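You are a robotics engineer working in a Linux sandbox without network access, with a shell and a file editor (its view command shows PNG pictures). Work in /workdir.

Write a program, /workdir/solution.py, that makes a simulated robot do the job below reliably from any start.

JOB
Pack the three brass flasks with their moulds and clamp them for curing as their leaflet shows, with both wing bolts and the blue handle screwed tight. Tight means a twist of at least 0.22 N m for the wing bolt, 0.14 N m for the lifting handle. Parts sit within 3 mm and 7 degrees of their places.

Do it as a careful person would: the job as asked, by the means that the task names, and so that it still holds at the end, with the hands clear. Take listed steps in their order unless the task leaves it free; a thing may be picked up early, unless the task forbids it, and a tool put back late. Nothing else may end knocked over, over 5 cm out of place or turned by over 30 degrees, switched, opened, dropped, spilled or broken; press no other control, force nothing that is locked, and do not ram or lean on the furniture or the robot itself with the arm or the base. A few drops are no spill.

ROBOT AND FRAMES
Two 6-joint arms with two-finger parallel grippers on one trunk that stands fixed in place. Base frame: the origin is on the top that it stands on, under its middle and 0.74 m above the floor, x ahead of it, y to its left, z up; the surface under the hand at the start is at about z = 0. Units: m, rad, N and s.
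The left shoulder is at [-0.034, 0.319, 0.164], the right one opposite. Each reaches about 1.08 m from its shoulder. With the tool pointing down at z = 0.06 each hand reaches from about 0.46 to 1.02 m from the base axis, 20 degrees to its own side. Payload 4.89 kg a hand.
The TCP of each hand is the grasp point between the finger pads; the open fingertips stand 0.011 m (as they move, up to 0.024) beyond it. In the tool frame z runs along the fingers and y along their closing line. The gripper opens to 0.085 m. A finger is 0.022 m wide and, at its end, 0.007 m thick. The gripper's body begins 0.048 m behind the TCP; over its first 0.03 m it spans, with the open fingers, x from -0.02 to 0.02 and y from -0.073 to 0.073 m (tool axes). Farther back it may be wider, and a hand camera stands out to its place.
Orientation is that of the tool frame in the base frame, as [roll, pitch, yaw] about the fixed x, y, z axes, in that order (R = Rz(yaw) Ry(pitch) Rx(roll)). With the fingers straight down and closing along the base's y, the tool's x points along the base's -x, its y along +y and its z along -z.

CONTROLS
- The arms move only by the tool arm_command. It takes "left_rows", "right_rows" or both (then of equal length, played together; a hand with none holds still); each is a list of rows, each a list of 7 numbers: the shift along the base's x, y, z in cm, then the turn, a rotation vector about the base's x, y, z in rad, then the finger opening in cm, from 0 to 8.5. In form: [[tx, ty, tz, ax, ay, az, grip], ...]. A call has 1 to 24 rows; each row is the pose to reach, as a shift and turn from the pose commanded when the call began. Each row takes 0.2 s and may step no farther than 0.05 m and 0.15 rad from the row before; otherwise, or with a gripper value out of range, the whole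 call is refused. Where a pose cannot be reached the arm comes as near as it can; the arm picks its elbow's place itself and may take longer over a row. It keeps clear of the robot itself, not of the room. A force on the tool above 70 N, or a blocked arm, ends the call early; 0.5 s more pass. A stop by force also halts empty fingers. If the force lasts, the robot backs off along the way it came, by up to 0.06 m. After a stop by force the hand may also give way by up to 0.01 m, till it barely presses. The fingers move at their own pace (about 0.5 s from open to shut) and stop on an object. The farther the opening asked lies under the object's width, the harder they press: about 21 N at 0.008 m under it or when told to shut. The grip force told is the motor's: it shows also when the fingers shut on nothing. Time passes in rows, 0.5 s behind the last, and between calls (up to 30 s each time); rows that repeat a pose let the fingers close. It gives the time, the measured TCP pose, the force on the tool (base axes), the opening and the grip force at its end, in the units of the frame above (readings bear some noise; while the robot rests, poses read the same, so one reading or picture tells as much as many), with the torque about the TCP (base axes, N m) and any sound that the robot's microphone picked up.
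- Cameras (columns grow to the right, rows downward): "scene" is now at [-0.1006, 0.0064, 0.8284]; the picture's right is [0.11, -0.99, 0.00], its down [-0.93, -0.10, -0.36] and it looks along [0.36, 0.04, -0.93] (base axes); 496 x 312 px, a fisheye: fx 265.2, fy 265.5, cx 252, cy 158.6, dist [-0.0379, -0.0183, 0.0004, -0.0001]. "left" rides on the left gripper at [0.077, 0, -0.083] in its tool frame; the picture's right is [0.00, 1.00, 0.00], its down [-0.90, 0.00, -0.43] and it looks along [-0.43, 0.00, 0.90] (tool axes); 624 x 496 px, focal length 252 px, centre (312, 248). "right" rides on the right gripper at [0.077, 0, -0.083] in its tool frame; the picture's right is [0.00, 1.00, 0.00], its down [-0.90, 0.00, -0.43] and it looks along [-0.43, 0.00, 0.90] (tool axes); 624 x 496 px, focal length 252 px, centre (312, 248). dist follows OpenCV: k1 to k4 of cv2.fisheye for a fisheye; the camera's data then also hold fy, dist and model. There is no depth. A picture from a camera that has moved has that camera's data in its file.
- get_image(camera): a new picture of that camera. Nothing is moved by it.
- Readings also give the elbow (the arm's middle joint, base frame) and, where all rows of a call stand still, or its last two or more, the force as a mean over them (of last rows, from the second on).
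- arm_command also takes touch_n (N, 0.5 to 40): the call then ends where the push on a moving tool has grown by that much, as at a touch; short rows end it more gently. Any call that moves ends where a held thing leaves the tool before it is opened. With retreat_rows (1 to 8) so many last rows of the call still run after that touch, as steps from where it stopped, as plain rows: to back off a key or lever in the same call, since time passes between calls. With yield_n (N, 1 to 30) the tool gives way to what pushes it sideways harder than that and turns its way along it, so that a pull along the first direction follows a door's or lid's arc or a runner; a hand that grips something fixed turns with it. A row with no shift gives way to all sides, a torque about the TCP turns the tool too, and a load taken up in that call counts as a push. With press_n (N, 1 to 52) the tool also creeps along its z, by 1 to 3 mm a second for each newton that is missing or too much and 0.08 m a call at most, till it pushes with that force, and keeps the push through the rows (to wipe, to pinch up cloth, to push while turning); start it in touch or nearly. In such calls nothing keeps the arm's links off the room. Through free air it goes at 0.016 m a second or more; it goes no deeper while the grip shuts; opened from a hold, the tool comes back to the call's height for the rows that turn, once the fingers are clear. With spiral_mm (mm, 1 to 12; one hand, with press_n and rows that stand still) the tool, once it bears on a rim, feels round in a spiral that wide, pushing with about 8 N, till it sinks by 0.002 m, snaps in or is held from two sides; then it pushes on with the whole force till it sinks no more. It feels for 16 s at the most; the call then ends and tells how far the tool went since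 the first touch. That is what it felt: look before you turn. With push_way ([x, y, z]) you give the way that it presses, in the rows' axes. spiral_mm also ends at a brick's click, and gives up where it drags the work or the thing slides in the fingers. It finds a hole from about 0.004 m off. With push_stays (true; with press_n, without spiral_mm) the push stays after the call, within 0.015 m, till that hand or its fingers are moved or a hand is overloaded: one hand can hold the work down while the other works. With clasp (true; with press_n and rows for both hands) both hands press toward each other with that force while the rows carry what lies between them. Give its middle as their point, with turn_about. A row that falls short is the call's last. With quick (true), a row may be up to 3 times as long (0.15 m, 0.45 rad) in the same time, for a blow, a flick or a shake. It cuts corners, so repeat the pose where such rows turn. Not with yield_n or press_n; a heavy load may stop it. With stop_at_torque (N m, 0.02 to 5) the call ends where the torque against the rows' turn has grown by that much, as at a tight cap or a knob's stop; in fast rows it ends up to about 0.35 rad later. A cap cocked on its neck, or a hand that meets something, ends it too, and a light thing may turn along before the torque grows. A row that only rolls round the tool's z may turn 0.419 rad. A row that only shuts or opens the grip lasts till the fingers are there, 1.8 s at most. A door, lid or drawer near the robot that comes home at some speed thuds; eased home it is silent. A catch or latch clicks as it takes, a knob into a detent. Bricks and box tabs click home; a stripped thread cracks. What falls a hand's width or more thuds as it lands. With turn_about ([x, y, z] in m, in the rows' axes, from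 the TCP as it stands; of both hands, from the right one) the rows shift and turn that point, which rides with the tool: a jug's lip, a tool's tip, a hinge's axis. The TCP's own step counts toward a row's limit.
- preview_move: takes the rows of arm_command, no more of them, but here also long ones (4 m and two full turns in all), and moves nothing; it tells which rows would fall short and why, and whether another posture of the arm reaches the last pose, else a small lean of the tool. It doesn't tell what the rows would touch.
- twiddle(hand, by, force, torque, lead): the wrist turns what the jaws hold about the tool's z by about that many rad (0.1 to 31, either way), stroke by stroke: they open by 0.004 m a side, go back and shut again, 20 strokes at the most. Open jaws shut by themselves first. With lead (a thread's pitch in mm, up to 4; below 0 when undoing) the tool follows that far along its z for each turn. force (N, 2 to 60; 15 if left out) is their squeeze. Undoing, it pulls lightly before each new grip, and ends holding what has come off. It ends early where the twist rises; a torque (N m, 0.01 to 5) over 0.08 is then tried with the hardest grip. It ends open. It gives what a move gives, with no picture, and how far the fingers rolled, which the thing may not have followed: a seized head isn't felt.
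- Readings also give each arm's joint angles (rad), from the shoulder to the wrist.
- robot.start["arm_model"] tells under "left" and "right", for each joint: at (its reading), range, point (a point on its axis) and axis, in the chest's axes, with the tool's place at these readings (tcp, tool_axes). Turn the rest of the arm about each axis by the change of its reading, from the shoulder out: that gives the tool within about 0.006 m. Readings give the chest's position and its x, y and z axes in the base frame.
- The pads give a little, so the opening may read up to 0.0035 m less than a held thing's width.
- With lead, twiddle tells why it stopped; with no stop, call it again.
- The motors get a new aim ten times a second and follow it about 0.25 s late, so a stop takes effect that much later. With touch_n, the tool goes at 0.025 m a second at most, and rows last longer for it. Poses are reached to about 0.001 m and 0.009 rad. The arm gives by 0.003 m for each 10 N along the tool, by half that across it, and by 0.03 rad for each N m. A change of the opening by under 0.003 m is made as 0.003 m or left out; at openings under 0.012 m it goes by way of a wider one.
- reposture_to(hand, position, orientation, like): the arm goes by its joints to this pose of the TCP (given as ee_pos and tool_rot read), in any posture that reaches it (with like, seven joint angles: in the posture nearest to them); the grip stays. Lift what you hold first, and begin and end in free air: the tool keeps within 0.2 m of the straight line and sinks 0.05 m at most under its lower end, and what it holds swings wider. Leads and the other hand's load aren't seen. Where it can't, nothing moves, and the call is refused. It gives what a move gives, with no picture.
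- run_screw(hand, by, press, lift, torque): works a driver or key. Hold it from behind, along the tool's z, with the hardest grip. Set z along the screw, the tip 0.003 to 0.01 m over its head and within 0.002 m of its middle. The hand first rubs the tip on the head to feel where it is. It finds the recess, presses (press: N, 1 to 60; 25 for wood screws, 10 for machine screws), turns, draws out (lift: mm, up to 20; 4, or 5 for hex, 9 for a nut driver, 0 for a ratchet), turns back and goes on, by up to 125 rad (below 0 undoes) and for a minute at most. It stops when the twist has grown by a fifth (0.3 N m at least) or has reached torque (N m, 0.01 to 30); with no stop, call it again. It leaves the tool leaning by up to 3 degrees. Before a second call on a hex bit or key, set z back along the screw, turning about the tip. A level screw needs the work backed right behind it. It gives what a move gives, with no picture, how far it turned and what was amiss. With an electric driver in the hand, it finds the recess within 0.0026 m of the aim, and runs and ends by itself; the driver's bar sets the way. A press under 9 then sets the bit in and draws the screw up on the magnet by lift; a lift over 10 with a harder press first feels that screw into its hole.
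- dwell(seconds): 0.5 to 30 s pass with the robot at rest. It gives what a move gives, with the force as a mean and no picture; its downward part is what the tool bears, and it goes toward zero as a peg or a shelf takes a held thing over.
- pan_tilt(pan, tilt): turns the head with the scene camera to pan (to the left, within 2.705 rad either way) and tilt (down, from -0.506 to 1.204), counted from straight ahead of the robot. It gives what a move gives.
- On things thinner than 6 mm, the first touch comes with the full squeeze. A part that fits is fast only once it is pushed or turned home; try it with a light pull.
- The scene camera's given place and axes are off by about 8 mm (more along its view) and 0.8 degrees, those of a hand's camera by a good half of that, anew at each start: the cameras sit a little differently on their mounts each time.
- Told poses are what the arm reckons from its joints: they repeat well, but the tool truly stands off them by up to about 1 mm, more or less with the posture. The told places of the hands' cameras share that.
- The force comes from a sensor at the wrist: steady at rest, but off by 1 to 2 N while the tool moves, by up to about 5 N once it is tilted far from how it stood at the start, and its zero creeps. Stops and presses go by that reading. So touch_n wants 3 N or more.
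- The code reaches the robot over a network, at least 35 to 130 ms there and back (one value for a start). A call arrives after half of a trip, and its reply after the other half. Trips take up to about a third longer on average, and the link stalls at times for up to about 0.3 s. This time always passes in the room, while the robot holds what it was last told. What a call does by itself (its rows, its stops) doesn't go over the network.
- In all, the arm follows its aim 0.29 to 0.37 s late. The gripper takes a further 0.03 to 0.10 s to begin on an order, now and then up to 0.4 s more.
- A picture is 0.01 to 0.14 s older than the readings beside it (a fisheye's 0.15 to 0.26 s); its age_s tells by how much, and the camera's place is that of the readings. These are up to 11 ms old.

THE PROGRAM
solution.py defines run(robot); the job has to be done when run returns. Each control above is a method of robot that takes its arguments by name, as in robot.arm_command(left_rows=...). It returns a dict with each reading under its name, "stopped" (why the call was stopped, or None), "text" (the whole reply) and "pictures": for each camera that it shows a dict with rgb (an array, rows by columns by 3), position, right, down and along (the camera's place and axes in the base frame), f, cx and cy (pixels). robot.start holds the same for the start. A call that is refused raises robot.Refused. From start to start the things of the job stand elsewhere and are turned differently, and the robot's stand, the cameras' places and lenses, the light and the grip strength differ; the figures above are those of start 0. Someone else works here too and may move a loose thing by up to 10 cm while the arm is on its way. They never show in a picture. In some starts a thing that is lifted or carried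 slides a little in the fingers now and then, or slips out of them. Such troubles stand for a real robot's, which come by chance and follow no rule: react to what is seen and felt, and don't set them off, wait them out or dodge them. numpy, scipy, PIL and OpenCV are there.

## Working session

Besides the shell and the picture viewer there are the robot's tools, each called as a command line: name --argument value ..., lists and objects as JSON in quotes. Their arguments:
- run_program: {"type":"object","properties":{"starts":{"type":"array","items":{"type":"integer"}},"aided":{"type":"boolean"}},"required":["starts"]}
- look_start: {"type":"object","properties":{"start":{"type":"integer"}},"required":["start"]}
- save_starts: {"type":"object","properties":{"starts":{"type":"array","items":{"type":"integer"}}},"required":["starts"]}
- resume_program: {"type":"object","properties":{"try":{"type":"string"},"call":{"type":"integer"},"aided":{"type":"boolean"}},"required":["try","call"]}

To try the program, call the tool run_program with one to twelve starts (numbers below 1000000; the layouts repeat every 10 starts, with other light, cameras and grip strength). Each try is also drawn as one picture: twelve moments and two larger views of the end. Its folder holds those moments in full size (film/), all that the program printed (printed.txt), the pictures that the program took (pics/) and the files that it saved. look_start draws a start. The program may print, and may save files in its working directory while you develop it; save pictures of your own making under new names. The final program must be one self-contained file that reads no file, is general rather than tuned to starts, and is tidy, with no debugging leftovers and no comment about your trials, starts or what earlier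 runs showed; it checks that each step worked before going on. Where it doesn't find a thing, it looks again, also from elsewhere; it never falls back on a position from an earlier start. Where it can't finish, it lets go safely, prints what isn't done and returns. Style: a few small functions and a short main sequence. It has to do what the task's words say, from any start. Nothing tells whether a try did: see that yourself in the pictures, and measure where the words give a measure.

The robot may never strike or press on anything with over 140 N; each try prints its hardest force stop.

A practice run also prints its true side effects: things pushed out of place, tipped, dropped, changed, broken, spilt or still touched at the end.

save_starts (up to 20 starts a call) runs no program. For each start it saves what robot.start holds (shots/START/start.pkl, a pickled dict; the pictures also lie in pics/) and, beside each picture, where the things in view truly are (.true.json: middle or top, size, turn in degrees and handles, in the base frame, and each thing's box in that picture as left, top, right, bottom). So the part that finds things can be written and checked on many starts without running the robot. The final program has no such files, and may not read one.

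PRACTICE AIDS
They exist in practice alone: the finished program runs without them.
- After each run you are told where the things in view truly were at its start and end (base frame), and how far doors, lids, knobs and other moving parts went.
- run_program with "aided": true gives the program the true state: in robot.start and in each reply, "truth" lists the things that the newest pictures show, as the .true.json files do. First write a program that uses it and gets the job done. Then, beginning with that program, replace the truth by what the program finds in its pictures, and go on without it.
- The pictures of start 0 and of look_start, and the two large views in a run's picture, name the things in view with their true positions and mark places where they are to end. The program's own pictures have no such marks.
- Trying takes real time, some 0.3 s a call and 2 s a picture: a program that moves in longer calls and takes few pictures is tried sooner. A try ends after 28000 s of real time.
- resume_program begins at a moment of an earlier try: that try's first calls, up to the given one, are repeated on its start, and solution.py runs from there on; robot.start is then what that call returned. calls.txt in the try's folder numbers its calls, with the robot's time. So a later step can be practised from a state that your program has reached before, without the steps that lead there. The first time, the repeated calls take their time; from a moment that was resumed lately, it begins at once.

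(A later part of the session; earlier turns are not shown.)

```bash
cd /workdir/dev; sed -n 1,360p p6_job.py
```

```text
# ---------------------------------------------------------------- choosing a grip

# How far over its seat a bolt that is held by its shaft is let go.
LET_SLIDE = 0.045
SPINS = [turn("z", k * 30 * DEG) for k in range(12)]
# `spin` turns the part's frame so that it looks the same; `pose` is the tool's in that frame.
Grip = collections.namedtuple("Grip", "cost spin pose width opening aside")
Plan = collections.namedtuple("Plan", "cost arm grip goal")


def symmetries(kind):
    return SPINS[::1 if kind.is_round else 6]


def grip_at(width, tip, tilt=0.0):
    """The tool's pose with the fingers' lowest corner at the height `tip` and, if tilted, near the origin."""
    half = 0.011
    tips = shift(-np.clip(2.5 * half * np.sin(tilt), -0.0075, 0.0075), 0, tip + half * abs(np.sin(tilt)))
    return tips @ pointing_down(0, tilt) @ shift(z=-fingertip(width))


def grip_on(kind, tilt=0.0):
    """The tool's pose in the frame of a part that stands upright."""
    return grip_at(kind.width, kind.tip, tilt)


@functools.cache
def grips(kind):
    """Ways to take a part that stands upright, plainest first."""
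    shifts = [(x, z) for x in ((0, 12, -12) if kind in (*FLASK, PLATE) else [0])
              for z in {LOWER: (0, 6), UPPER: (0, 6), BOLT: [-6]}.get(kind, [0])]
    asides = [0] if kind in IN_RACK else (0, 35, -35)
    tilts = range(0 if kind is BOLT else -48, 49, 8)
    ways = [Grip(abs(tilt) / 12 + abs(x) / 4 + abs(z) / 2 + (9 - play) / 1.5 + abs(aside) / 10, spin,
                 shift(x * MM, 0, z * MM) @ grip_on(kind, tilt * DEG), kind.width, kind.width + play * MM, aside * MM)
            for tilt, (x, z), play, aside, spin in itertools.product(tilts, shifts, (9, 5), asides, symmetries(kind))]
    return sorted(ways, key=lambda grip: grip.cost)


def holds(thing):
    """Ways to take a part that has fallen, across its body, plainest first; a bolt is best held where it balances."""
    kind, is_rod, ways = thing.kind, thing.kind.is_round or thing.kind is BOLT, []
    level = turn("z", np.arctan2(thing.pose[2, 1], thing.pose[2, 0]) * is_rod)
    middle, axis = shift(*kind.middle) @ shift(z=0.033 * (kind is BOLT)), np.eye(3)[2 * is_rod]
    for side, along in itertools.product(SPINS[::3], {BOLT: (0, 12, -20, -40, -60)}.get(kind, (0, 8, -8))):
        width, spin = np.ptp(kind.body @ side[:3, 1]), level @ side if is_rod else np.eye(4)
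        up = (thing.pose @ level @ side)[2]
        frame = inv(spin) @ middle @ shift(*along * MM * axis) @ level @ side @ turn("y", np.arctan2(up[0], up[2]))
        if width < 0.07 and abs(up[1]) < 0.5:
            ways += [Grip(abs(tilt) / 24 + 12 * abs(up[1]) + abs(along) / 6 + (8 - depth) / 2 + (13 - play) / 2, spin,
                          frame @ grip_at(width, -depth * MM, tilt * DEG), width, width + play * MM, 0.0)
                     for tilt, depth, play in itertools.product(range(-60, 61, 6), (8, 6, 4, 2), (13, 9, 5))]
    return sorted(ways, key=lambda grip: grip.cost)


def is_downward(tool):
    return tool[2, 2] < -0.45 and abs(tool[2, 1]) < 0.5


def approach(pose, aside=0.0, height=RISE):
    """The tool's poses on its way up from a grip: straight at first, then also along the fingers' closing line."""
    shares = np.linspace(0, 1, 4 + int(height / 0.06))
    return [pose] + [shift(z=0.02 + share * (height - 0.02)) @ pose @ shift(y=share * aside) for share in shares]


def headroom(bench, goal):
    """How far over its goal a part is carried: clear of the stack, on which only the screws may stand higher."""
    top = max(part.points[:, 2].max() for part in bench.packed if part.kind not in IN_RACK)
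    return max(RISE, top + 0.022 - goal[2, 3]) if norm((goal[:3, 3] - bench.packed[0].place)[:2]) < 0.07 else RISE


def best_plan(bench, thing, goals, extra=()):
    """The way to take a thing to one of some goals that leaves the most room; or None. Flat parts keep their way round."""
    kind, best = thing.kind, Plan(np.inf, None, None, None)
    lift, heights = headroom(bench, thing.pose), [headroom(bench, goal) for goal in goals]
    may_turn = kind.is_round or kind is BOLT or thing.has_fallen
    for arm, handicap in ((bench.left, 0.0), (bench.right, 12.0)):
        space, after = (Space(scene, arm, REST[bench.other(arm).side], extra) for scene in (bench, bench.without(thing)))
        for grip in holds(thing) if thing.has_fallen else grips(kind):
            if grip.cost + handicap >= best.cost:
                break
            pose, hand = thing.pose @ grip.spin, hand_spheres(grip.opening)
            ends = [(goal, height) for goal, height in zip(goals, heights)
                    if is_downward(goal @ grip.pose) and (may_turn or pose[:3, 0] @ goal[:3, 0] > 0)]
            path = approach(pose @ grip.pose, grip.aside, lift)
            cost = grip.cost + handicap + 0.3 * norm(offset(arm.aim, path[0])[3:]) + space.pinch_at(path, hand) if ends else np.inf
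            loaded = holding(Thing(kind, inv(grip.pose)), grip.width)
            if cost < best.cost and space.has_exit(path[-1], hand) and after.has_exit(path[-1], loaded):
                for goal, height in ends:
                    end = approach(goal @ grip.pose, height=height)
                    total = cost + 0.3 * norm(offset(path[0], end[0])[3:])
                    total += after.pinch_at(end, hand_spheres(max(grip.width, kind.width) + PLAY)) if total < best.cost else 0
                    if total < best.cost and after.pinch_at(end[-1:], loaded) < np.inf:
                        best = Plan(total, arm, grip, goal)
    return best if best.arm else None


def plan_to(bench, thing, seat, extra=()):
    """A plan to bring a part to its seat. Once fallen, a flat part has none, and a bolt is let go well over its seat."""
    if thing.has_fallen and not thing.kind.is_round:
        return best_plan(bench, thing, [shift(z=LET_SLIDE) @ seat @ spin for spin in SPINS]) if thing.kind is BOLT else None
    return best_plan(bench, thing, [seat @ spin for spin in symmetries(thing.kind)], extra)


def hardship(bench, thing):
    """The cost of taking a thing once the flasks stand at their full height."""
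    base = bench.packed[0]
    plan = plan_to(bench, thing, base.pose @ shift(z=0.15), [planes_of(prism(OCTAGON, 0, 143)) @ inv(base.pose)])
    return plan.cost if plan else np.inf


def is_hemmed_in(bench, thing):
    """Whether a part could not be taken even with the other flask parts out of its way."""
    others = [other for kind in FLASK for other in bench.loose(kind) if other is not thing]
    return hardship(bench.without(*others), thing) == np.inf


def free_spots(bench, points, room, near):
    """Poses on the table, nearest first, at which some points keep that much room from all things."""
    base = bench.packed[0]
    spots = [shift(*base.place[:2] + [x, y]) @ turn("z", heading(base.pose))
             for x in np.arange(-0.16, 0.17, 0.02) for y in np.arange(-0.24, 0.21, 0.02)]
    return sorted((spot for spot in spots if bench.gap(apply(spot, points)) > room),
                  key=lambda spot: norm(spot[:2, 3] - near[:2]))


def plan_aside(bench, thing):
    """A plan to lay a fallen part on a free spot: upright, else so that it topples upright, else to be turned later."""
    kind = thing.kind
    radius = norm(kind.points - kind.middle, axis=1).max()
    spots = free_spots(bench.without(thing), np.zeros((1, 3)), radius + 0.025, bench.packed[0].place + [0.1, 0.06, 0])[:60:4]
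    for tilt in {SPRING: (0, 90), HANDLE: (90, 180), BOLT: [90]}.get(kind, (0, 30, 55, 70, 90, 180)):
        attitudes = [resting(kind, turn("y", tilt * DEG) @ side) for side in SPINS[:12 if tilt else 1:3]]
        if plan := best_plan(bench, thing, [spot @ spin @ attitude for spot in spots for spin in SPINS[::6] for attitude in attitudes]):
            return plan


def best_slide(bench, thing, goal, limit):
    """An arm and a path that slide a part, with the shut fingers in its hollow, to where its grip costs less than a limit."""
    clear, hand, costs = bench.without(thing), hand_spheres(0), {}
    for length, (x, y) in itertools.product((0.04, 0.06, 0.08, 0.11), circle(1, count=12)):
        way = np.array([x, y, 0]) * length
        if min(clear.gap(thing.points + share * way) for share in (0.3, 0.6, 1, 1.2)) > 0.008:
            if (plan := plan_to(clear, Thing(thing.kind, shift(*way) @ thing.pose), goal)) and plan.cost < limit:
                costs[tuple(way + 0.012 * unit(way))] = plan.cost + 100 * length
    spaces = {arm: Space(clear, arm, REST[bench.other(arm).side]) for arm in bench.arms}
    for way, tilt, arm, spin in itertools.product(sorted(costs, key=costs.get), (0, 15, -15, 30, -30, 45, -45), spaces, SPINS):
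        start = shift(z=0.005) @ thing.pose @ spin @ grip_on(thing.kind, tilt * DEG)
        path = [*approach(start)[::-1], *approach(shift(*way) @ start)]
        if spaces[arm].pinch_at(path, hand) < 12 and all(spaces[arm].has_exit(path[k], hand) for k in (0, -1)):
            return arm, path


# ---------------------------------------------------------------- taking and placing

# The least slide in the fingers that the camera tells for sure.
LEAST_SLIP = 0.0019
# How far over its seat a part that goes into a hole is taken to stand on the rim, and how far it may stay over it.
ON_RIM, SEATED = {HANDLE: 0.001, SPRING: 0.003, BOLT: 0.003}, {SPRING: 0.003, BOLT: 0.003}


def refit(views, parts, scene, least):
    """Corrects the poses of parts that move as one from near views, which have to bear them out."""
    kind, pose, others = as_one(parts), parts[0].pose, [thing for thing in scene if thing not in parts]
    turns = [moved(pose, np.r_[0, 0, 0, yaw * DEG * UP]) @ inv(pose) for yaw in ([0] if kind.is_round else (0, 3.5, -3.5))]
    whole, score = best_fit(views, kind, turns, standing(parts[0].kind), others)
    if score < (0.75 if kind.by_outline and not parts[0].has_fallen else least):
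        raise Failed(f"the {kind.name} is not where it should be")
    for part in parts:
        part.pose = whole.pose @ part.pose


def topping(bench):
    """The plate and what lies on it; till that is packed, all that is packed."""
    first = max(k for k, part in enumerate(bench.packed) if part.kind in (BASE, PLATE))
    return [part for part in bench.packed[first:] if part.kind is not BOLT]


def refit_stack(views, bench, *covers):
    refit(views, topping(bench), [*bench.packed, *covers], 0.3)


def straddle(arm, kind, pose):
    """Comes down to a pose with the open fingers on both sides of a part."""
    for stage in (shift(z=0.02) @ pose, pose):
        if arm.line(stage, touch_n=8) and arm.pose[2, 3] - pose[2, 3] > 0.002:
            arm.out_of_reach.append(pose)
            raise Failed(f"the fingers met something beside the {kind.name}")


def ungrasp(arm, aside=0.0):
    arm.open()
    arm.follow(approach(arm.aim, aside)[1:])


def clear_of_feet(thing):
    """The shift that draws a part out from under the overhang at the foot of either arm."""
    ways = (thing.points[:, None, :2] - FEET[:, :2]).reshape(-1, 2)
    way = ways[norm(ways, axis=1).argmin()]
    return shift(*unit(way) * max(OVERHANG - norm(way), 0))


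def take(bench, thing, plan):
    """Looks at a thing from just above, grips it and lifts it."""
    arm, grip = plan.arm, plan.grip
    rest(bench, bench.other(arm))
    arm.opening = grip.opening
    travel(bench, arm, approach(thing.pose @ grip.spin @ grip.pose, grip.aside)[-1])
    bench.unsure.add(thing)
    refit([arm.look()], [thing], bench.things, 0.4 if thing.has_fallen else 0.5)
    thing.pose = thing.pose @ grip.spin
    straddle(arm, thing.kind, thing.pose @ grip.pose)
    arm.close(grip.width)
    bench.things.remove(thing)
    away = clear_of_feet(thing)
    thing.pose, arm.load, arm.source = away @ thing.pose, Thing(thing.kind, inv(grip.pose)), (thing, grip.aside)
    arm.follow(approach(away @ arm.aim, grip.aside, headroom(bench, thing.pose)))


def bear_down(arm, pose):
    """Lowers the load till it bears, feeling for the hole if it has one; gives by how much it stays over the pose."""
    bears = arm.line(shift(z=-0.006) @ pose, touch_n=8)
    for search in ({}, {"spiral_mm": 4}):
        if arm.pose[2, 3] - pose[2, 3] > ON_RIM.get(arm.load.kind, np.inf):
            arm.press(**search)
    return arm.pose[2, 3] - pose[2, 3] if bears else np.inf


def release(bench, arm, goal, aside=0.0):
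    """Lets go of the load at its goal; gives the thing."""
    thing = arm.source[0]
    thing.pose, thing.has_fallen = goal, goal[2, 2] < 0.98
    bench.things.append(thing)
    ungrasp(arm, aside)
    return thing


def lay_down(bench, arm, goal, aside=0.0):
    path = approach(goal @ inv(arm.load.pose), aside)
    travel(bench, arm, path[-1])
    if aside:
        arm.follow(path[:0:-1])
    bear_down(arm, path[0])
    release(bench, arm, goal, aside)


def slide_out(bench, thing, seat, limit=np.inf):
    """Sets the shut fingers into a flask part, as deep as they go, and slides it into the open, if that can be done."""
    if thing.kind in FLASK and (slide := best_slide(bench, thing, seat, limit)):
        arm, path = slide
        bench.unsure.add(thing)
        rest(bench, bench.other(arm))
        arm.opening = 0.0
        travel(bench, arm, path[0])
        arm.line(path[4], touch_n=5)
        arm.line(shift(*(path[5] - path[4])[:3, 3]) @ arm.aim, touch_n=15)
        arm.follow(approach(arm.aim))
        raise Failed(f"the {thing.kind.name} had to be slid out of a cramped place")


def take_one(bench, kind, seat):
    """Lifts a part of a kind, first one that has fallen, lies on the stack or would be hemmed in by it; gives the plan."""
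    things = bench.loose(kind)
    if len(things) > 1 and kind in FLASK:
        things.sort(key=lambda thing: -hardship(bench, thing))
    for thing in sorted(things, key=lambda thing: (not thing.has_fallen, norm((thing.place - seat[:3, 3])[:2]) > 0.03)):
        if plan := plan_to(bench, thing, seat):
            take(bench, thing, plan)
            return plan
        if thing.has_fallen and (plan := plan_aside(bench, thing)):
            take(bench, thing, plan)
            lay_down(bench, plan.arm, plan.goal)
            raise Failed(f"the fallen {kind.name} had to be laid down anew")
        if kind in FLASK and is_hemmed_in(bench, thing):
            slide_out(bench, thing, seat, 15 if len(things) > 2 else np.inf)
    for thing in things:
        slide_out(bench, thing, seat)
    bench.unsure.update(things)
    raise NoWay(f"there is no room to take the {kind.name}")


def slipped(tool, load, shifts, drops, swings):
    """Poses that a load may have got into by sliding along the pads (mm), down them (mm) and swinging (degrees)."""
    pinch = tool @ shift(z=fingertip(load.kind.width) - 0.008)
    return [shift(z=-z * MM) @ pinch @ shift(x * MM) @ turn("y", swing * DEG) @ inv(pinch) @ tool @ load.pose
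            for x, z, swing in itertools.product(shifts, drops, swings)]


def slid_down(view, kind, pose):
    """The pose to which a load has clearly slid down between the fingers; else the pose given."""
    slid, _ = best_fit([view], kind, [shift(z=-z * MM) @ pose for z in (0, 3, 6, 9)], SLID, [])
    drop = pose[2, 3] - slid.place[2]
    return shift(z=-drop) @ pose if drop > LEAST_SLIP else pose


def sight_spring(view, load):
    spring, score = best_fit([view], SPRING, [slid_down(view, SPRING, view.tool @ load.pose)], AS_GRIPPED, [])
    if score < 0.3:
        raise Failed("the spring has shifted in the fingers")
    load.pose = inv(view.tool) @ spring.pose


def sight_load(view, load):
    """Measures how a load lies in the fingers: as it was gripped, unless it has clearly slipped."""
    gripped = view.tool @ load.pose
    held, score = best_fit([view], load.kind, [gripped], AS_GRIPPED, [])
    slips = slipped(view.tool, load, (-5, 0, 5), (0, 4, 9), (-16, -8, -3, 0, 3, 8, 16))
    slid, better = best_fit([view], load.kind, slips, SLIPPED, [])
    change = offset(gripped, slid.pose)
    has_slipped = better > score + 0.1 and (abs(change[2]) > LEAST_SLIP or norm(change[3:]) > 2 * DEG)
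    if max(score, better) < (0.57 if has_slipped else 0.45):
        raise Failed(f"the {load.kind.name} has shifted in the fingers")
    load.pose = inv(view.tool) @ (slid if has_slipped else held).pose


def collar_near(bench, place):
    """Where the plate's collar nearest to a place is, seen from above."""
    collars = apply(topping(bench)[0].pose, np.outer(POSTS, [MM, 0, 0]))[:, :2]
    return collars[norm(collars - place[:2], axis=1).argmin()]


def side_vantages(arm):
    """Poses from which the other camera sees the foot of a held bolt, as nearly along the closing line as may be."""
    foot, yaw = (arm.aim @ arm.load.pose)[:3, 3], heading(arm.aim) / DEG
    return [vantages(foot, distance, [(yaw + way * angle, tilt)])[0] for angle, way, distance, tilt
            in itertools.product((90, 105, 75, 120, 60, 140, 40), (1, -1), (0.3, 0.27, 0.33, 0.36), (40, 25, 55))]


def sight_bolt(bench, arm, own):
    """Measures how a bolt hangs. The other camera sees its swing from the side; the plate ties the two views together."""
    bolt = own.tool @ arm.load.pose
    (aside,) = views_from(bench, bench.other(arm), side_vantages(arm), 1)
    rest(bench, bench.other(arm))
    refit_stack([own], bench, Thing(BOLT, bolt))
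    plate, _ = best_fit([aside], as_one(topping(bench)), [np.eye(4)], UPRIGHT, [])
    aside.told = inv(plate.pose) @ aside.told
    shaft, score = best_fit([aside], BOLT_SHAFT, slipped(own.tool, arm.load, [0], [0], range(-21, 22, 3)), SWUNG, [])
    if score < 0.45:
        raise Failed("the wing bolt has shifted in the fingers")
    fit([own, aside], [shaft], SWUNG, reaches=(3, 3, 2, 2))
    arm.load.pose = inv(own.tool) @ slid_down(own, BOLT_HEAD, shaft.pose)


def hover(bench, arm, goal):
    """Brings the load over its goal and gives a view. The plate would hide the stack, so it is held to one side."""
    over, asides = shift(z=headroom(bench, goal)) @ goal, (0.05, -0.05) if arm.load.kind is PLATE else (0,)
    return views_from(bench, arm, [over @ shift(y=aside) @ inv(arm.load.pose) for aside in asides], 1)[0]


def sight(bench, arm, goal):
    """Brings the load over its goal, and measures both it and the stack."""
    view, load = hover(bench, arm, goal), arm.load
    if load.kind is BOLT:
        with contextlib.suppress(NoWay):
            sight_bolt(bench, arm, view)
    else:
        (sight_spring if load.kind is SPRING else sight_load)(view, load)
    refit_stack([view], bench, Thing(load.kind, view.tool @ load.pose))
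```

```bash
cd /workdir/dev; sed -n 360,701p p6_job.py
```

```text
    refit_stack([view], bench, Thing(load.kind, view.tool @ load.pose))


def has_taken_hold(arm, weight):
    """Tells by a light pull whether a screw is in its thread."""
    pull = np.array([0, 0, 0.005, 0, 0, 0])
    arm.play([pull] * 3)
    is_fast = arm.read("force")[2] < weight - 1.5
    arm.play([-pull])
    return is_fast


def is_held_by_shaft(arm):
    return arm.load.kind is BOLT and arm.gripping < BOLT.width


def set_down(bench, arm, goal):
    """Lowers the load to its goal, and tells whether it bears there. A bolt draws the plate into line on its way."""
    kind, pose = arm.load.kind, goal @ inv(arm.load.pose)
    entry = shift(*collar_near(bench, goal[:3, 3]) - goal[:2, 3]) @ pose if kind is BOLT else pose
    arm.line(shift(z=headroom(bench, goal) - 0.008) @ entry)
    weight = arm.read("force")[2]
    if is_held_by_shaft(arm):
        return not arm.line(entry, touch_n=6)
    if kind is BOLT:
        if arm.line(shift(z=0.014) @ entry, touch_n=6):
            return False
        arm.line(shift(z=0.01) @ pose)
    height = bear_down(arm, pose)
    return height < SEATED.get(kind, 0.0018) or kind in IN_RACK and height < 0.012 and has_taken_hold(arm, weight)


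def drift(pose, base):
    """The shift and turn that would bring a pose squarely over the base's."""
    return np.r_[(base - pose)[:2, 3], 0, 0, 0, (heading(base) - heading(pose) + np.pi / 2) % np.pi - np.pi / 2]


def seat_for(carrier, z, x, base):
    """A part's pose on its carrier; flask parts use the play between them to keep the stack over the base."""
    pose = carrier.pose @ shift(x * MM, 0, z * MM)
    play = np.array([0.7 * MM] * 3 + [1.0 * DEG] * 3) * (carrier.kind not in (BASE, PLATE))
    return moved(pose, np.clip(0.6 * drift(pose, base.pose), -play, play))


def sits(thing, seat, tolerance=0.003):
    miss = norm(thing.points.mean(0) - Thing(thing.kind, seat).points.mean(0))
    skew = 0.0 if thing.kind.is_round or thing.kind is BOLT else np.sin(heading(thing.pose) - heading(seat))
    return miss < tolerance and max(norm(thing.pose[:2, 2]), abs(skew)) < np.sin(4 * DEG)


def leave(bench, arm, goal):
    """Lets go of the load on the stack; gives it as it is seen to lie."""
    thing, views = release(bench, arm, goal), [arm.look()]
    if thing.kind is not PLATE:
        refit_stack(views, bench, thing)
    refit(views, [thing], bench.things, 0.4)
    return thing


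def let_slide(bench, arm, seat):
    """Lets a bolt that is threaded through the plate sink between the opening fingers; how it lands has to be seen."""
    arm.opening = BOLT.width + PLAY
    release(bench, arm, seat)
    raise Failed("the wing bolt had to be let slide down")


def insert(bench, kind, seat):
    """Takes a part and lowers it into its seat, a little aside if it catches; gives it as it lies there."""
    plan = take_one(bench, kind, seat())
    arm, spin = plan.arm, inv(seat()) @ plan.goal
    for aside in [(0, 0), (0, 0), *circle(0.0012, count=4)]:
        sight(bench, arm, seat() @ spin)
        above = arm.aim
        if set_down(bench, arm, seat() @ spin @ shift(*aside)):
            return let_slide(bench, arm, seat()) if is_held_by_shaft(arm) else leave(bench, arm, seat() @ spin)
        arm.line(shift(z=above[2, 3] - arm.aim[2, 3]) @ arm.aim)
    raise Failed(f"the {kind.name} does not go into its place")


def install(bench, kind, carrier, z, x=0):
    """Sees to it that a part of a kind sits on its carrier, z mm up and x mm along."""
    seat = functools.partial(seat_for, carrier, z, x, bench.packed[0])
    for part in bench.packed:
        if part.kind is kind and norm(part.place - seat()[:3, 3]) < 0.02:
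            return part
    bench.next_seat = seat()
    thing = next((thing for thing in bench.loose(kind) if sits(thing, seat())), None) or insert(bench, kind, seat)
    if not sits(thing, seat(), 0.006 if kind is BOLT else 0.003):
        raise Failed(f"the {kind.name} lies askew")
    bench.packed.append(thing)
    bench.unsure.clear()
    return thing


def make_room(bench, plate):
    """Moves the plate away in good time if the stack would come to stand in the way of taking it."""
    if plate.place[2] < 0.005 and not plate.has_fallen and hardship(bench, plate) > 5:
        for spot in free_spots(bench, PLATE.points, 0.028, plate.place):
            if hardship(bench, Thing(PLATE, spot)) < 4 and (plan := plan_to(bench, plate, spot)):
                arm = plan.arm
                take(bench, plate, plan)
                sight_load(hover(bench, arm, plan.goal), arm.load)
                set_down(bench, arm, plan.goal)
                release(bench, arm, plan.goal)
                refit([arm.look()], [plate], bench.things, 0.5)
                return bench.unsure.clear()


# ---------------------------------------------------------------- screwing

# The half turns that a screw runs freely, and how fast the twist may rise after them (N m a rad).
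FREE_RUN, STIFFNESS = {HANDLE: 7, BOLT: 10}, 0.58
# The push (N) on the handle that keeps the loose stack from turning along, in the free run and after it.
LIGHT_PUSH, FIRM_PUSH = 10, 28
# The torques aimed at (N m): what is asked for, the thread's friction and a margin.
SNUG, TIGHT = 0.14, {HANDLE: 0.22, BOLT: 0.32}
# How far the hand follows the sideways drag of a screw that it turns off centre (m a N).
CENTRING = 0.00012


def half_turn_start(bench, screw):
    """An arm that has room for a half turn over a screw, and the tool's first pose of the best such turn; or None."""
    hand = hand_spheres(screw.kind.width + PLAY)
    for arm in bench.arms:
        space, options = Space(bench, arm, REST[bench.other(arm).side]), []
        for spin in SPINS:
            start = shift(*screw.place) @ spin @ grip_on(screw.kind)
            poses = [start @ turn("z", angle) for angle in np.linspace(-0.2, np.pi + 0.2, 9)]
            if (pinch := space.pinch_at([shift(z=RISE) @ start, *poses], hand)) < np.inf:
                options.append((pinch + abs(inverse(arm.side, start)[5] + np.pi / 2), start))
        if options:
            return arm, min(options, key=lambda option: option[0])[1]


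def bolts_in_reach(bench, way):
    """Whether both bolts could be turned, with a little to spare, if the base were shifted some way."""
    base = shift(*way) @ bench.packed[0].pose
    return all(half_turn_start(bench, Thing(BOLT, shift(*spare) @ base @ shift(x * MM, 0, 0.058)))
               for x in POSTS for spare in circle(0.003, count=4))


def draw_in_reach(bench):
    """Draws the base a little to the left by its post, if a bolt could not be turned where it stands."""
    base, arm, width = bench.packed[0], bench.left, 0.018
    ways = [length * unit(np.array([x, 1, 0])) for length in (0.025, 0.035, 0.044) for x in (0, 0.4, -0.4)]
    for way in [] if bolts_in_reach(bench, np.zeros(3)) else ways:
        if bench.without(*bench.packed).gap(base.points + way) > 0.005 and bolts_in_reach(bench, way):
            post = max((base.pose @ spin @ shift(POSTS[1] * MM) for spin in symmetries(BASE)), key=lambda pose: pose[1, 3])
            pose, arm.opening = post @ grip_at(width, 0.035, 30 * DEG), width + PLAY
            rest(bench, bench.right)
            travel(bench, arm, approach(pose)[-1])
            straddle(arm, BASE, pose)
            arm.close(width)
            arm.play([np.r_[way * share, 0, 0, 0] for share in np.linspace(0, 1, 20)])
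            for part in bench.packed:
                part.pose = shift(*way) @ part.pose
            ungrasp(arm)
            raise Failed("the base had to be drawn within reach")


def find_screw(view, thing):
    """Corrects the pose of a screw's head, however it is turned, from a view from just above."""
    head = BOLT_HEAD if thing.kind is BOLT else thing.kind
    upright = shift(*apply(thing.pose, thing.kind.tip * UP)[:2], thing.place[2])
    seen, score = best_fit([view], head, [upright @ turn("z", yaw) for yaw in np.arange(0, np.pi, 15 * DEG)], UPRIGHT, [])
    if score < 0.35:
        raise Failed(f"the {thing.kind.name} is not where it should be")
    thing.pose = seen.pose


def reach_screw(bench, thing):
    """Straddles a screw with the arm that has room to turn it; gives the arm and the turn that is left."""
    if not (found := half_turn_start(bench, thing)):
        raise NoWay(f"there is no room to turn the {thing.kind.name}")
    arm, start = found
    rest(bench, bench.other(arm))
    arm.opening = thing.kind.width + PLAY
    travel(bench, arm, shift(z=RISE) @ start)
    find_screw(arm.look(), thing)
    lead = 0.0 if thing.kind.is_round else (heading(start) - heading(thing.pose)) % np.pi
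    arm.roll(lead)
    straddle(arm, thing.kind, shift(*thing.place[:2] - start[:2, 3]) @ start @ turn("z", lead))
    return arm, np.pi - lead


def stroke(arm, kind, angle, torque, runs_free):
    """Grips, turns in portions too small to overdo the torque, and lets go; tells whether the torque was reached."""
    idle, lack = arm.read("ft_torque")[2], 0.0
    arm.close(kind.width)
    if kind is HANDLE:
        arm.push(LIGHT_PUSH if runs_free else FIRM_PUSH)
    while angle > 0 and lack >= 0:
        portion = angle if runs_free else min(angle, (lack + 0.03) / STIFFNESS)
        arm.roll(portion, -PITCH * portion / (2 * np.pi))
        angle, lack = angle - portion, torque + idle - arm.read("ft_torque")[2]
    drag = arm.read("force")
    arm.open()
    arm.line(shift(*CENTRING * (drag - arm.read("force"))[:2]) @ arm.aim)
    return lack < 0 and not runs_free


def tighten(bench, thing, torque):
    """Screws a thing down by half turns till it takes the torque."""
    if bench.torques[thing] >= torque:
        return
    arm, angle = reach_screw(bench, thing)
    for _ in range(18):
        bench.strokes[thing] += 1
        tight = stroke(arm, thing.kind, angle, torque, bench.strokes[thing] <= FREE_RUN[thing.kind])
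        thing.pose = arm.aim @ inv(grip_on(thing.kind))
        if tight:
            bench.torques[thing] = torque
            return ungrasp(arm)
        arm.roll(-np.pi)
        angle = np.pi
    raise Failed(f"the {thing.kind.name} does not come tight")


def square_up(bench, plate, handle):
    """Screwing the handle in twists the plate; this brings it back over the base, by the handle."""
    base = bench.packed[0]
    for _ in range(4):
        views = views_of_stack(bench, 3)
        refit(views, [base], bench.things, 0.3)
        refit_stack(views, bench)
        way = drift(plate.pose, base.pose)
        if norm(way[:3]) < 0.0015 and abs(way[5]) < 1.2 * DEG:
            return
        arm, _ = reach_screw(bench, handle)
        arm.close(HANDLE.width)
        arm.play([way / 2, way])
        ungrasp(arm)
        move = moved(plate.pose, way) @ inv(plate.pose)
        for part in topping(bench):
            part.pose = move @ part.pose


# ---------------------------------------------------------------- the job

def put_back(bench, arm):
    """Returns the load to where it was taken from, or else to the nearest free spot."""
    space, (thing, aside) = Space(bench, arm), arm.source
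    spots = [(spot @ spin, 0.0) for spot in free_spots(bench, thing.kind.points, 0.028, thing.place) for spin in SPINS[::3]]
    for pose, aside in [(thing.pose, aside), *spots]:
        path = approach(pose @ inv(arm.load.pose), aside)
        if space.pinch_at(path, hand_spheres(arm.opening)) < np.inf and space.has_exit(path[-1], arm.hand):
            return lay_down(bench, arm, pose, aside)
    raise NoWay(f"there is no room to put the {thing.kind.name} down")


def rise_clear(bench, arm):
    """Rises straight up till the hand, with its load, has a way on."""
    for _ in range(6):
        if not Space(bench, arm).has_exit(arm.aim, arm.hand):
            arm.line(shift(z=0.025) @ arm.aim)


def let_go(bench):
    """Puts back what is held, opens the fingers and frees the hands."""
    for arm in bench.arms:
        if arm.load:
            rise_clear(bench, arm)
            put_back(bench, arm)
        arm.open()
        rise_clear(bench, arm)


def recover(bench):
    """Lets go, and finds anew the stack and each part that is not surely where it was."""
    let_go(bench)
    rest(bench, bench.left)
    views = views_from(bench, bench.left, OVERVIEW)
    find_stack(bench, views)
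    views += views_of_stack(bench, 3)
    refit_stack(views[-3:], bench)
    movable = [thing for thing in bench.things if thing.kind is SPRING or thing.kind is not RACK and thing not in bench.packed]
    bench.unsure |= {thing for thing in movable if not is_still_there(bench, views, thing)}
    bench.packed = [part for part in bench.packed if part not in bench.unsure]
    for thing in bench.unsure.copy():
        bench.things = [*bench.without(thing).things, find_again(bench, thing, views)]
        bench.unsure.remove(thing)
        bench.room[-1] = fence(bench)


def pack_and_clamp(bench):
    """The leaflet's steps, passing over those that are done; heights are in mm over the part below."""
    for plate in bench.loose(PLATE):
        make_room(bench, plate)
    top = base = bench.packed[0]
    for mould in MOULDS:
        lower = install(bench, LOWER, top, 11 if top is base else 9.05)
        install(bench, mould, lower, 7)
        upper = install(bench, UPPER, lower, 19)
        top = install(bench, LID, upper, 15)
    if bench.loose(PLATE):
        draw_in_reach(bench)
    plate = install(bench, PLATE, top, 9.05)
    for x in POSTS:
        install(bench, SPRING, plate, 15, x)
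    handle = install(bench, HANDLE, plate, 11.8)
    tighten(bench, handle, TIGHT[HANDLE])
    if missing(bench.packed).count(BOLT) == 2:
        square_up(bench, plate, handle)
    first, second = [install(bench, BOLT, base, 58, x) for x in POSTS]
    for bolt, torque in ((first, SNUG), (second, TIGHT[BOLT]), (first, TIGHT[BOLT])):
        tighten(bench, bolt, torque)
    for arm in bench.arms:
        rest(bench, arm)


def persist(bench, work, remedy):
    """Does some work; after a mishap it uses the remedy and takes the work up again, as long as it gets on."""
    mishaps = collections.Counter()
    while max(mishaps.values(), default=0) < 8:
        try:
            if mishaps:
                remedy(bench)
            return work(bench)
        except Failed as mishap:
            print(f"Looking again: {mishap}.")
            mishaps[len(bench.packed)] += 1
    raise Failed("too many mishaps in one step")


def undone(bench):
    """What is still to be done, in words."""
    to_place = [kind.name for kind in missing(bench.packed) if kind is not BASE]
    to_tighten = [part.kind.name for part in bench.packed if bench.torques[part] < TIGHT.get(part.kind, 0)]
    return f"Not in place: {', '.join(to_place) or 'nothing'}. In place but not tight: {', '.join(to_tighten) or 'nothing'}."


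def run(robot):
    bench = Bench(robot)
    try:
        persist(bench, unfold, let_go)
        persist(bench, survey, let_go)
        persist(bench, pack_and_clamp, recover)
        print("Done.")
    except Exception as reason:
            let_go(bench)
        print(f"Stopped: {reason}. {undone(bench)}")
```

```bash
cd /workdir/dev; cat p1_geometry.py p2_shapes.py
```

```text
"""Packs three dental flasks and clamps them, as the FLASK CLAMP leaflet shows.

Parts are found and measured by fitting edge models to the hand cameras' pictures; the same
models serve to plan grasps and paths. Poses are 4 x 4 matrices in the base frame, in metres.
"""
import collections
import contextlib
import copy
import functools
import itertools

import cv2
import numpy as np
from scipy.spatial.distance import cdist
from scipy.spatial.transform import Rotation

MM = 0.001
DEG = np.pi / 180
UP = np.array([0.0, 0.0, 1.0])


class Failed(Exception):
    """A step did not work."""


class NoWay(Failed):
    """The arm cannot get there safely."""


# ---------------------------------------------------------------- geometry

def shift(x=0.0, y=0.0, z=0.0):
    pose = np.eye(4)
    pose[:3, 3] = x, y, z
    return pose


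def turn(axis, angle):
    i, j = {"x": (1, 2), "y": (2, 0), "z": (0, 1)}[axis]
    pose = np.eye(4)
    pose[i, i] = pose[j, j] = np.cos(angle)
    pose[j, i], pose[i, j] = np.sin(angle), -np.sin(angle)
    return pose


def twist(step):
    """The pose of a six-vector: a shift and a rotation vector."""
    pose = shift(*step[:3])
    pose[:3, :3] = Rotation.from_rotvec(step[3:6]).as_matrix()
    return pose


def moved(pose, step):
    """The pose shifted, and turned about its own origin, along the base's axes."""
    return shift(*pose[:3, 3]) @ twist(step) @ shift(*-pose[:3, 3]) @ pose


def offset(start, end):
    """The six-vector that moves one pose to another."""
    return np.r_[end[:3, 3] - start[:3, 3], Rotation.from_matrix(end[:3, :3] @ start[:3, :3].T).as_rotvec()]


def apply(pose, points):
    return points @ pose[:3, :3].T + pose[:3, 3]


def carried(pose, spheres):
    return np.c_[apply(pose, spheres[:, :3]), spheres[:, 3]]


def grown(spheres, margin):
    return spheres + [0, 0, 0, margin]


def heading(pose):
    return np.arctan2(pose[1, 0], pose[0, 0])


def unit(vectors):
    return vectors / np.maximum(norm(vectors, axis=-1, keepdims=True), 1e-12)


def pointing_down(yaw, tilt=0.0):
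    """Tool axes with the camera on the side of yaw and the fingertips tilted away from it."""
    return turn("z", yaw) @ turn("y", tilt) @ turn("x", np.pi)


norm, inv = np.linalg.norm, np.linalg.inv


# ---------------------------------------------------------------- the arms

SHOULDER = np.array([0.06, -0.42, 0.164])
UPPER_ARM, FOREARM, SIDE_OFFSET, WRIST, TOOL = 0.425, 0.392, 0.134, 0.1, 0.242
TOOL_AT_ZERO = np.array([[-1.0, 0, 0, 0], [0, 0, 1, TOOL], [0, 1, 0, 0], [0, 0, 0, 1]])
MIRROR = {"right": np.eye(4), "left": np.diag([1.0, -1, 1, 1])}
JOINT_LOW = np.array([-2.0, -1.5, 0.25, -1.0, 0.5, -2.98])
JOINT_HIGH = np.array([2.0, 1.85, 2.8, 4.6, 2.64, 2.98])


def forward(side, joints):
    """The tool's pose, and spheres (x, y, z, radius) round the arm's links."""
    shoulder = MIRROR[side] @ shift(*SHOULDER) @ turn("z", joints[0]) @ turn("y", joints[1])
    elbow = shoulder @ shift(z=UPPER_ARM) @ turn("y", joints[2])
    wrist = elbow @ shift(z=FOREARM) @ turn("y", -joints[3])
    tool = wrist @ shift(WRIST, SIDE_OFFSET) @ turn("x", -joints[4]) @ turn("y", joints[5]) @ TOOL_AT_ZERO
    return tool @ MIRROR[side], np.vstack([carried(*link) for link in zip((shoulder, elbow, wrist), LINKS)])


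def inverse(side, pose):
    """The joint angles for a pose of the tool, elbow up; None where it is out of reach."""
    centre = shift(*-SHOULDER) @ MIRROR[side] @ pose @ MIRROR[side] @ inv(TOOL_AT_ZERO)
    radius = norm(centre[:2, 3])
    if radius < SIDE_OFFSET + 0.02:
        return None
    pan = np.arctan2(centre[1, 3], centre[0, 3]) - np.arcsin(SIDE_OFFSET / radius)
    local = turn("z", -pan) @ centre
    pitch = np.arctan2(-local[0, 1], -local[2, 1])
    out, up = local[0, 3] - WRIST * np.cos(pitch), local[2, 3] + WRIST * np.sin(pitch)
    cosine = (out ** 2 + up ** 2 - UPPER_ARM ** 2 - FOREARM ** 2) / (2 * UPPER_ARM * FOREARM)
    bend = np.arccos(np.clip(cosine, -1, 1))
    lift = np.arctan2(out, up) - np.arctan2(FOREARM * np.sin(bend), UPPER_ARM + FOREARM * cosine)
    joints = np.array([pan, lift, bend, lift + bend - pitch, np.arccos(np.clip(local[1, 1], -1, 1)),
                       np.arctan2(-local[1, 0], local[1, 2])])
    return joints if (joints > JOINT_LOW).all() and (joints < JOINT_HIGH).all() else None


def beads(start, end, count):
    """Spheres in a row, from and to (x, y, z, radius) in mm."""
    return np.linspace(start, end, count) * MM


LINKS = [np.vstack([beads((0, 40, 0, 62), (0, 150, 0, 62), 4), beads((0, 138, 50, 50), (0, 138, 400, 50), 8)]),
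         np.vstack([beads((0, 10, 0, 60), (0, 150, 0, 60), 4), beads((0, 7, 50, 42), (0, 7, 390, 42), 9)]),
         np.vstack([beads((0, -15, 0, 42), (0, 130, 0, 42), 5), beads((-20, 134, 0, 42), (110, 134, 0, 42), 5)])]


def fingertip(opening):
    """How far the fingertips stand beyond the TCP."""
    return np.sqrt(0.0575 ** 2 - (opening / 2 - 0.0056) ** 2) - 0.033


@functools.lru_cache
def hand_spheres(opening):
    """Spheres round the fingers, their links, the gripper's body and the camera, in the tool frame."""
    gap, tip = opening / 2 / MM, fingertip(opening) / MM
    knuckle, elbow = (gap + 25, tip - 51), (55 + min(gap, 25) * 0.3, -60 - gap * 0.55)
    rows = [beads((0, 0, -118, 40), (0, 0, -260, 42), 7), beads((0, -22, -72, 21), (0, 22, -72, 21), 3),
            beads((81, -5, -97, 22), (81, 5, -97, 22), 2), beads((45, 0, -118, 9), (62, 0, -110, 9), 2),
            beads((-42, 0, -92, 19), (-42, 0, -110, 19), 2)]
    for s in (-1, 1):
        rows += [beads((x, s * (gap + 3.5), tip - 3, 3.5), (x, s * (gap + 3.5), tip - 36, 3.5), 6) for x in (-8, 0, 8)]
        for x in (-1, 1):
            rows += [beads((7 * x, s * (gap + 9), tip - 12, 4.5), (9 * x, s * (gap + 10), tip - 44, 6), 5),
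                     beads((11 * x, s * knuckle[0], knuckle[1], 8), (11 * x, s * elbow[0], elbow[1], 8), 5),
                     beads((12 * x, s * (gap + 7), tip - 50, 8), (12 * x, s * 13, -78, 8), 4)]
    return np.vstack(rows)


# ---------------------------------------------------------------- the parts, in mm

def rounded(a, b, r):
    angles = np.concatenate([np.linspace(k, k + 1, 5) for k in range(4)]) * np.pi / 2
    corners = np.repeat([[1, 1], [-1, 1], [-1, -1], [1, -1]], 5, axis=0) * [a - r, b - r]
    return corners + r * np.c_[np.cos(angles), np.sin(angles)]


def circle(r, x=0.0, count=20):
    angles = np.arange(count) * 2 * np.pi / count
    return np.c_[x + r * np.cos(angles), r * np.sin(angles)]


def prism(outline, low, high=None, axes=(0, 1, 2)):
    """The two end faces of an extruded outline; with one height, the rim of a hole or a pocket."""
    return np.array([np.c_[outline, np.full(len(outline), z)][:, axes] for z in (low, high) if z is not None]) * MM


def planes_of(faces):
    """Twenty side planes and two end planes (normal, -distance) of a convex prism."""
    low, high = faces
    axis = unit(high[0] - low[0])
    sides = unit(np.cross(np.roll(low, -1, axis=0) - low, axis))
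    sides *= np.sign(((low - low.mean(0)) * sides).sum())
    pick = np.arange(20) % len(low)
    normals, corners = np.vstack([sides[pick], -axis, axis]), np.vstack([low[pick], low[0], high[0]])
    return np.c_[normals, -(normals * corners).sum(1)]


def edges_of(faces):
    """Rows of: point, tangent, the normals of the two faces that meet there, 1 if it shows only as an outline."""
    first, ahead = faces[0], np.roll(faces, -1, axis=1)
    if len(faces) == 1:
        lines = [(first, ahead[0], UP, UP, 0)]
    else:
        normals = planes_of(faces)[:, :3]
        sides = normals[:len(first)]
        lines = [(first, ahead[0], sides, normals[20], 0), (faces[1], ahead[1], sides, normals[21], 0),
                 (first, faces[1], sides, np.roll(sides, 1, axis=0), 1)]
    rows = []
    for *vectors, smooth in lines:
        for start, end, one, other in zip(*np.broadcast_arrays(*vectors)):
            count = max(1, round(norm(end - start) / 0.0025))
            rows += [np.r_[start + (k + 0.5) / count * (end - start), unit(end - start), one, other, smooth]
                     for k in range(count)]
    return np.array(rows)


class Kind:
    """A sort of part: its shape, main body first, its colour, its width between the jaws and how low the fingertips may go.

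    `by_outline`: only its outline is matched, in a picture that brings out its colour.
    """

    def __init__(self, name, colour, prisms, width=0.0, tip=0.0, hollow=False, is_round=False, by_outline=False):
        self.name, self.colour, self.body, self.width, self.tip = name, colour, prisms[0], width * MM, tip * MM
        self.hollow, self.is_round, self.by_outline = hollow, is_round, by_outline
        self.solids = np.array([planes_of(faces) for faces in prisms if len(faces) == 2])
        self.edges = np.vstack([edges_of(faces) for faces in prisms])
        self.edges[:, 12] += by_outline
        self.points, self.middle = self.edges[:, :3], self.body.mean((0, 1))


class Thing:
    """A part at a pose. `has_fallen`: it does not stand upright on the table, in the rack or on its seat."""

    def __init__(self, kind, pose, has_fallen=False):
        self.kind, self.pose, self.has_fallen = kind, pose, has_fallen

    @property
    def solids(self):
        return self.kind.solids @ inv(self.pose)

    @property
    def points(self):
        return apply(self.pose, self.kind.points)

    @property
    def place(self):
        return self.pose[:3, 3]

    @property
    def middle(self):
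        return apply(self.pose, self.kind.middle)

    def nudged(self, change):
        """Its pose after a change, given in its own axes, about its middle."""
        return self.pose @ shift(*self.kind.middle) @ change @ shift(*-self.kind.middle)


def as_one(things):
    """Several things as one rigid kind, whose frame is the base frame."""
    kind, edges = copy.copy(things[0].kind), []
    for thing in things:
        vectors = thing.kind.edges[:, 3:12].reshape(-1, 3) @ thing.pose[:3, :3].T
        edges.append(np.c_[thing.points, vectors.reshape(-1, 9), thing.kind.edges[:, 12]])
    kind.solids, kind.edges = np.vstack([thing.solids for thing in things]), np.vstack(edges)
    kind.points, kind.middle = kind.edges[:, :3], things[0].middle
    return kind


@functools.cache
def silhouette(kind):
    """The mere outline of a part's body, which a fit finds from farther off than the part's many edges."""
    return Kind(kind.name, kind.colour, [kind.body], hollow=kind.hollow, is_round=kind.is_round, by_outline=True)


OCTAGON = np.array([(45.8, -8.1), (45.8, 8.1), (27.8, 23.9), (-27.8, 23.9),
                    (-45.8, 8.1), (-45.8, -8.1), (-27.8, -23.9), (27.8, -23.9)])
POCKET, BOSS = rounded(25.3, 15.2, 8.9), rounded(24.7, 14.6, 8.4)
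WING = np.array([(-8.2, 132), (8.2, 132), (21.8, 145), (21.8, 152), (19.6, 154.2), (-19.6, 154.2), (-21.8, 152), (-21.8, 145)])
POSTS, RACK_HOLES, PINS = (-60, 60), (-52.2, 52.2), (-38.5, 38.5)
BRASS, STEEL, RED = (-0.25, 0.8, -0.17), (0.0, 0.0, 0.0), (-0.4, 1.0, 0.45)

BASE = Kind("base", STEEL, [prism(rounded(73.8, 35.9, 11.7), 0, 14), prism(POCKET, 14)]
            + [prism(circle(9, x), 14, 62.4) for x in POSTS] + [prism(circle(6.6, x), 62.4) for x in POSTS])
LOWER = Kind("lower half", BRASS, [prism(OCTAGON, 3.1, 18.8), prism(BOSS, 0, 3.1), prism(rounded(30.8, 20.7, 13.2), 18.8)]
             + [prism(circle(2.4, x, 8), 18.8, 29.3) for x in PINS], width=48, tip=5)
UPPER = Kind("upper half", BRASS, [prism(OCTAGON, 0, 17.9), prism(rounded(29.9, 19.9, 12.5), 17.9)]
             + [prism(circle(2.8, x, 8), 17.9) for x in PINS], width=48, tip=3, hollow=True)
LID = Kind("lid", BRASS, [prism(OCTAGON, 3.8, 12.1), prism(rounded(29.3, 19.3, 12), 0, 3.8), prism(POCKET, 12.1)],
           width=48, tip=4.2)
FLASK = (LOWER, UPPER, LID)
MOULD = [prism(rounded(29.65, 19.5, 12.6), 2, 18.7), prism(rounded(28.15, 18, 11.1), 20.7)]
MOULDS = [Kind(f"{name} mould", colour, MOULD, width=38.5, tip=13)
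          for name, colour in (("yellow", (0.0, 0.95, -0.28)), ("blue", (0.0, -0.39, 0.08)), ("pink", (0.15, 0.44, 0.16)))]
PLATE = Kind("pressure plate", (-0.8, 0.0, 0.0),
             [prism(rounded(74.5, 18.8, 10.7), 3.2, 14.1), prism(BOSS, 0, 3.2), prism(circle(4.4, 0, 12), 14.1)]
             + [prism(circle(5.9, x, 12), 14.1, 20) for x in POSTS] + [prism(circle(4.5, x, 12), 20) for x in POSTS],
             width=38, tip=4.5)
SPRING = Kind("spring", RED, [prism(circle(10.3), 2.8, 25)], width=20, tip=9, is_round=True, by_outline=True)
HANDLE = Kind("handle", (-0.4, -1.1, 0.0), [prism(circle(17.2), 41.3, 58), prism(circle(5, 0, 12), 11.5, 41.3),
                                            prism(circle(8.3), 7.5, 9.1), prism(circle(3.8, 0, 12), 0, 7.5)],
              width=34, tip=42, is_round=True)
ROD = [prism(circle(3.8, 0, 12), 0, 130)]
HEAD = [prism(WING, -2.9, 2.9, axes=(2, 0, 1)), prism(circle(6, 0, 12), 132, 145.5), prism(circle(10.7), 130, 132)]
BOLT = Kind("wing bolt", STEEL, ROD + HEAD, width=44, tip=142)
BOLT_HEAD, BOLT_SHAFT = Kind("bolt's head", STEEL, HEAD), Kind("bolt's shaft", STEEL, ROD)
RACK = Kind("rack", STEEL, [prism(rounded(70.1, 22.2, 4.3), 0, 33.6)]
            + [prism(circle(4.3, x, 12), 33.6) for x in (0, *RACK_HOLES)])
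```

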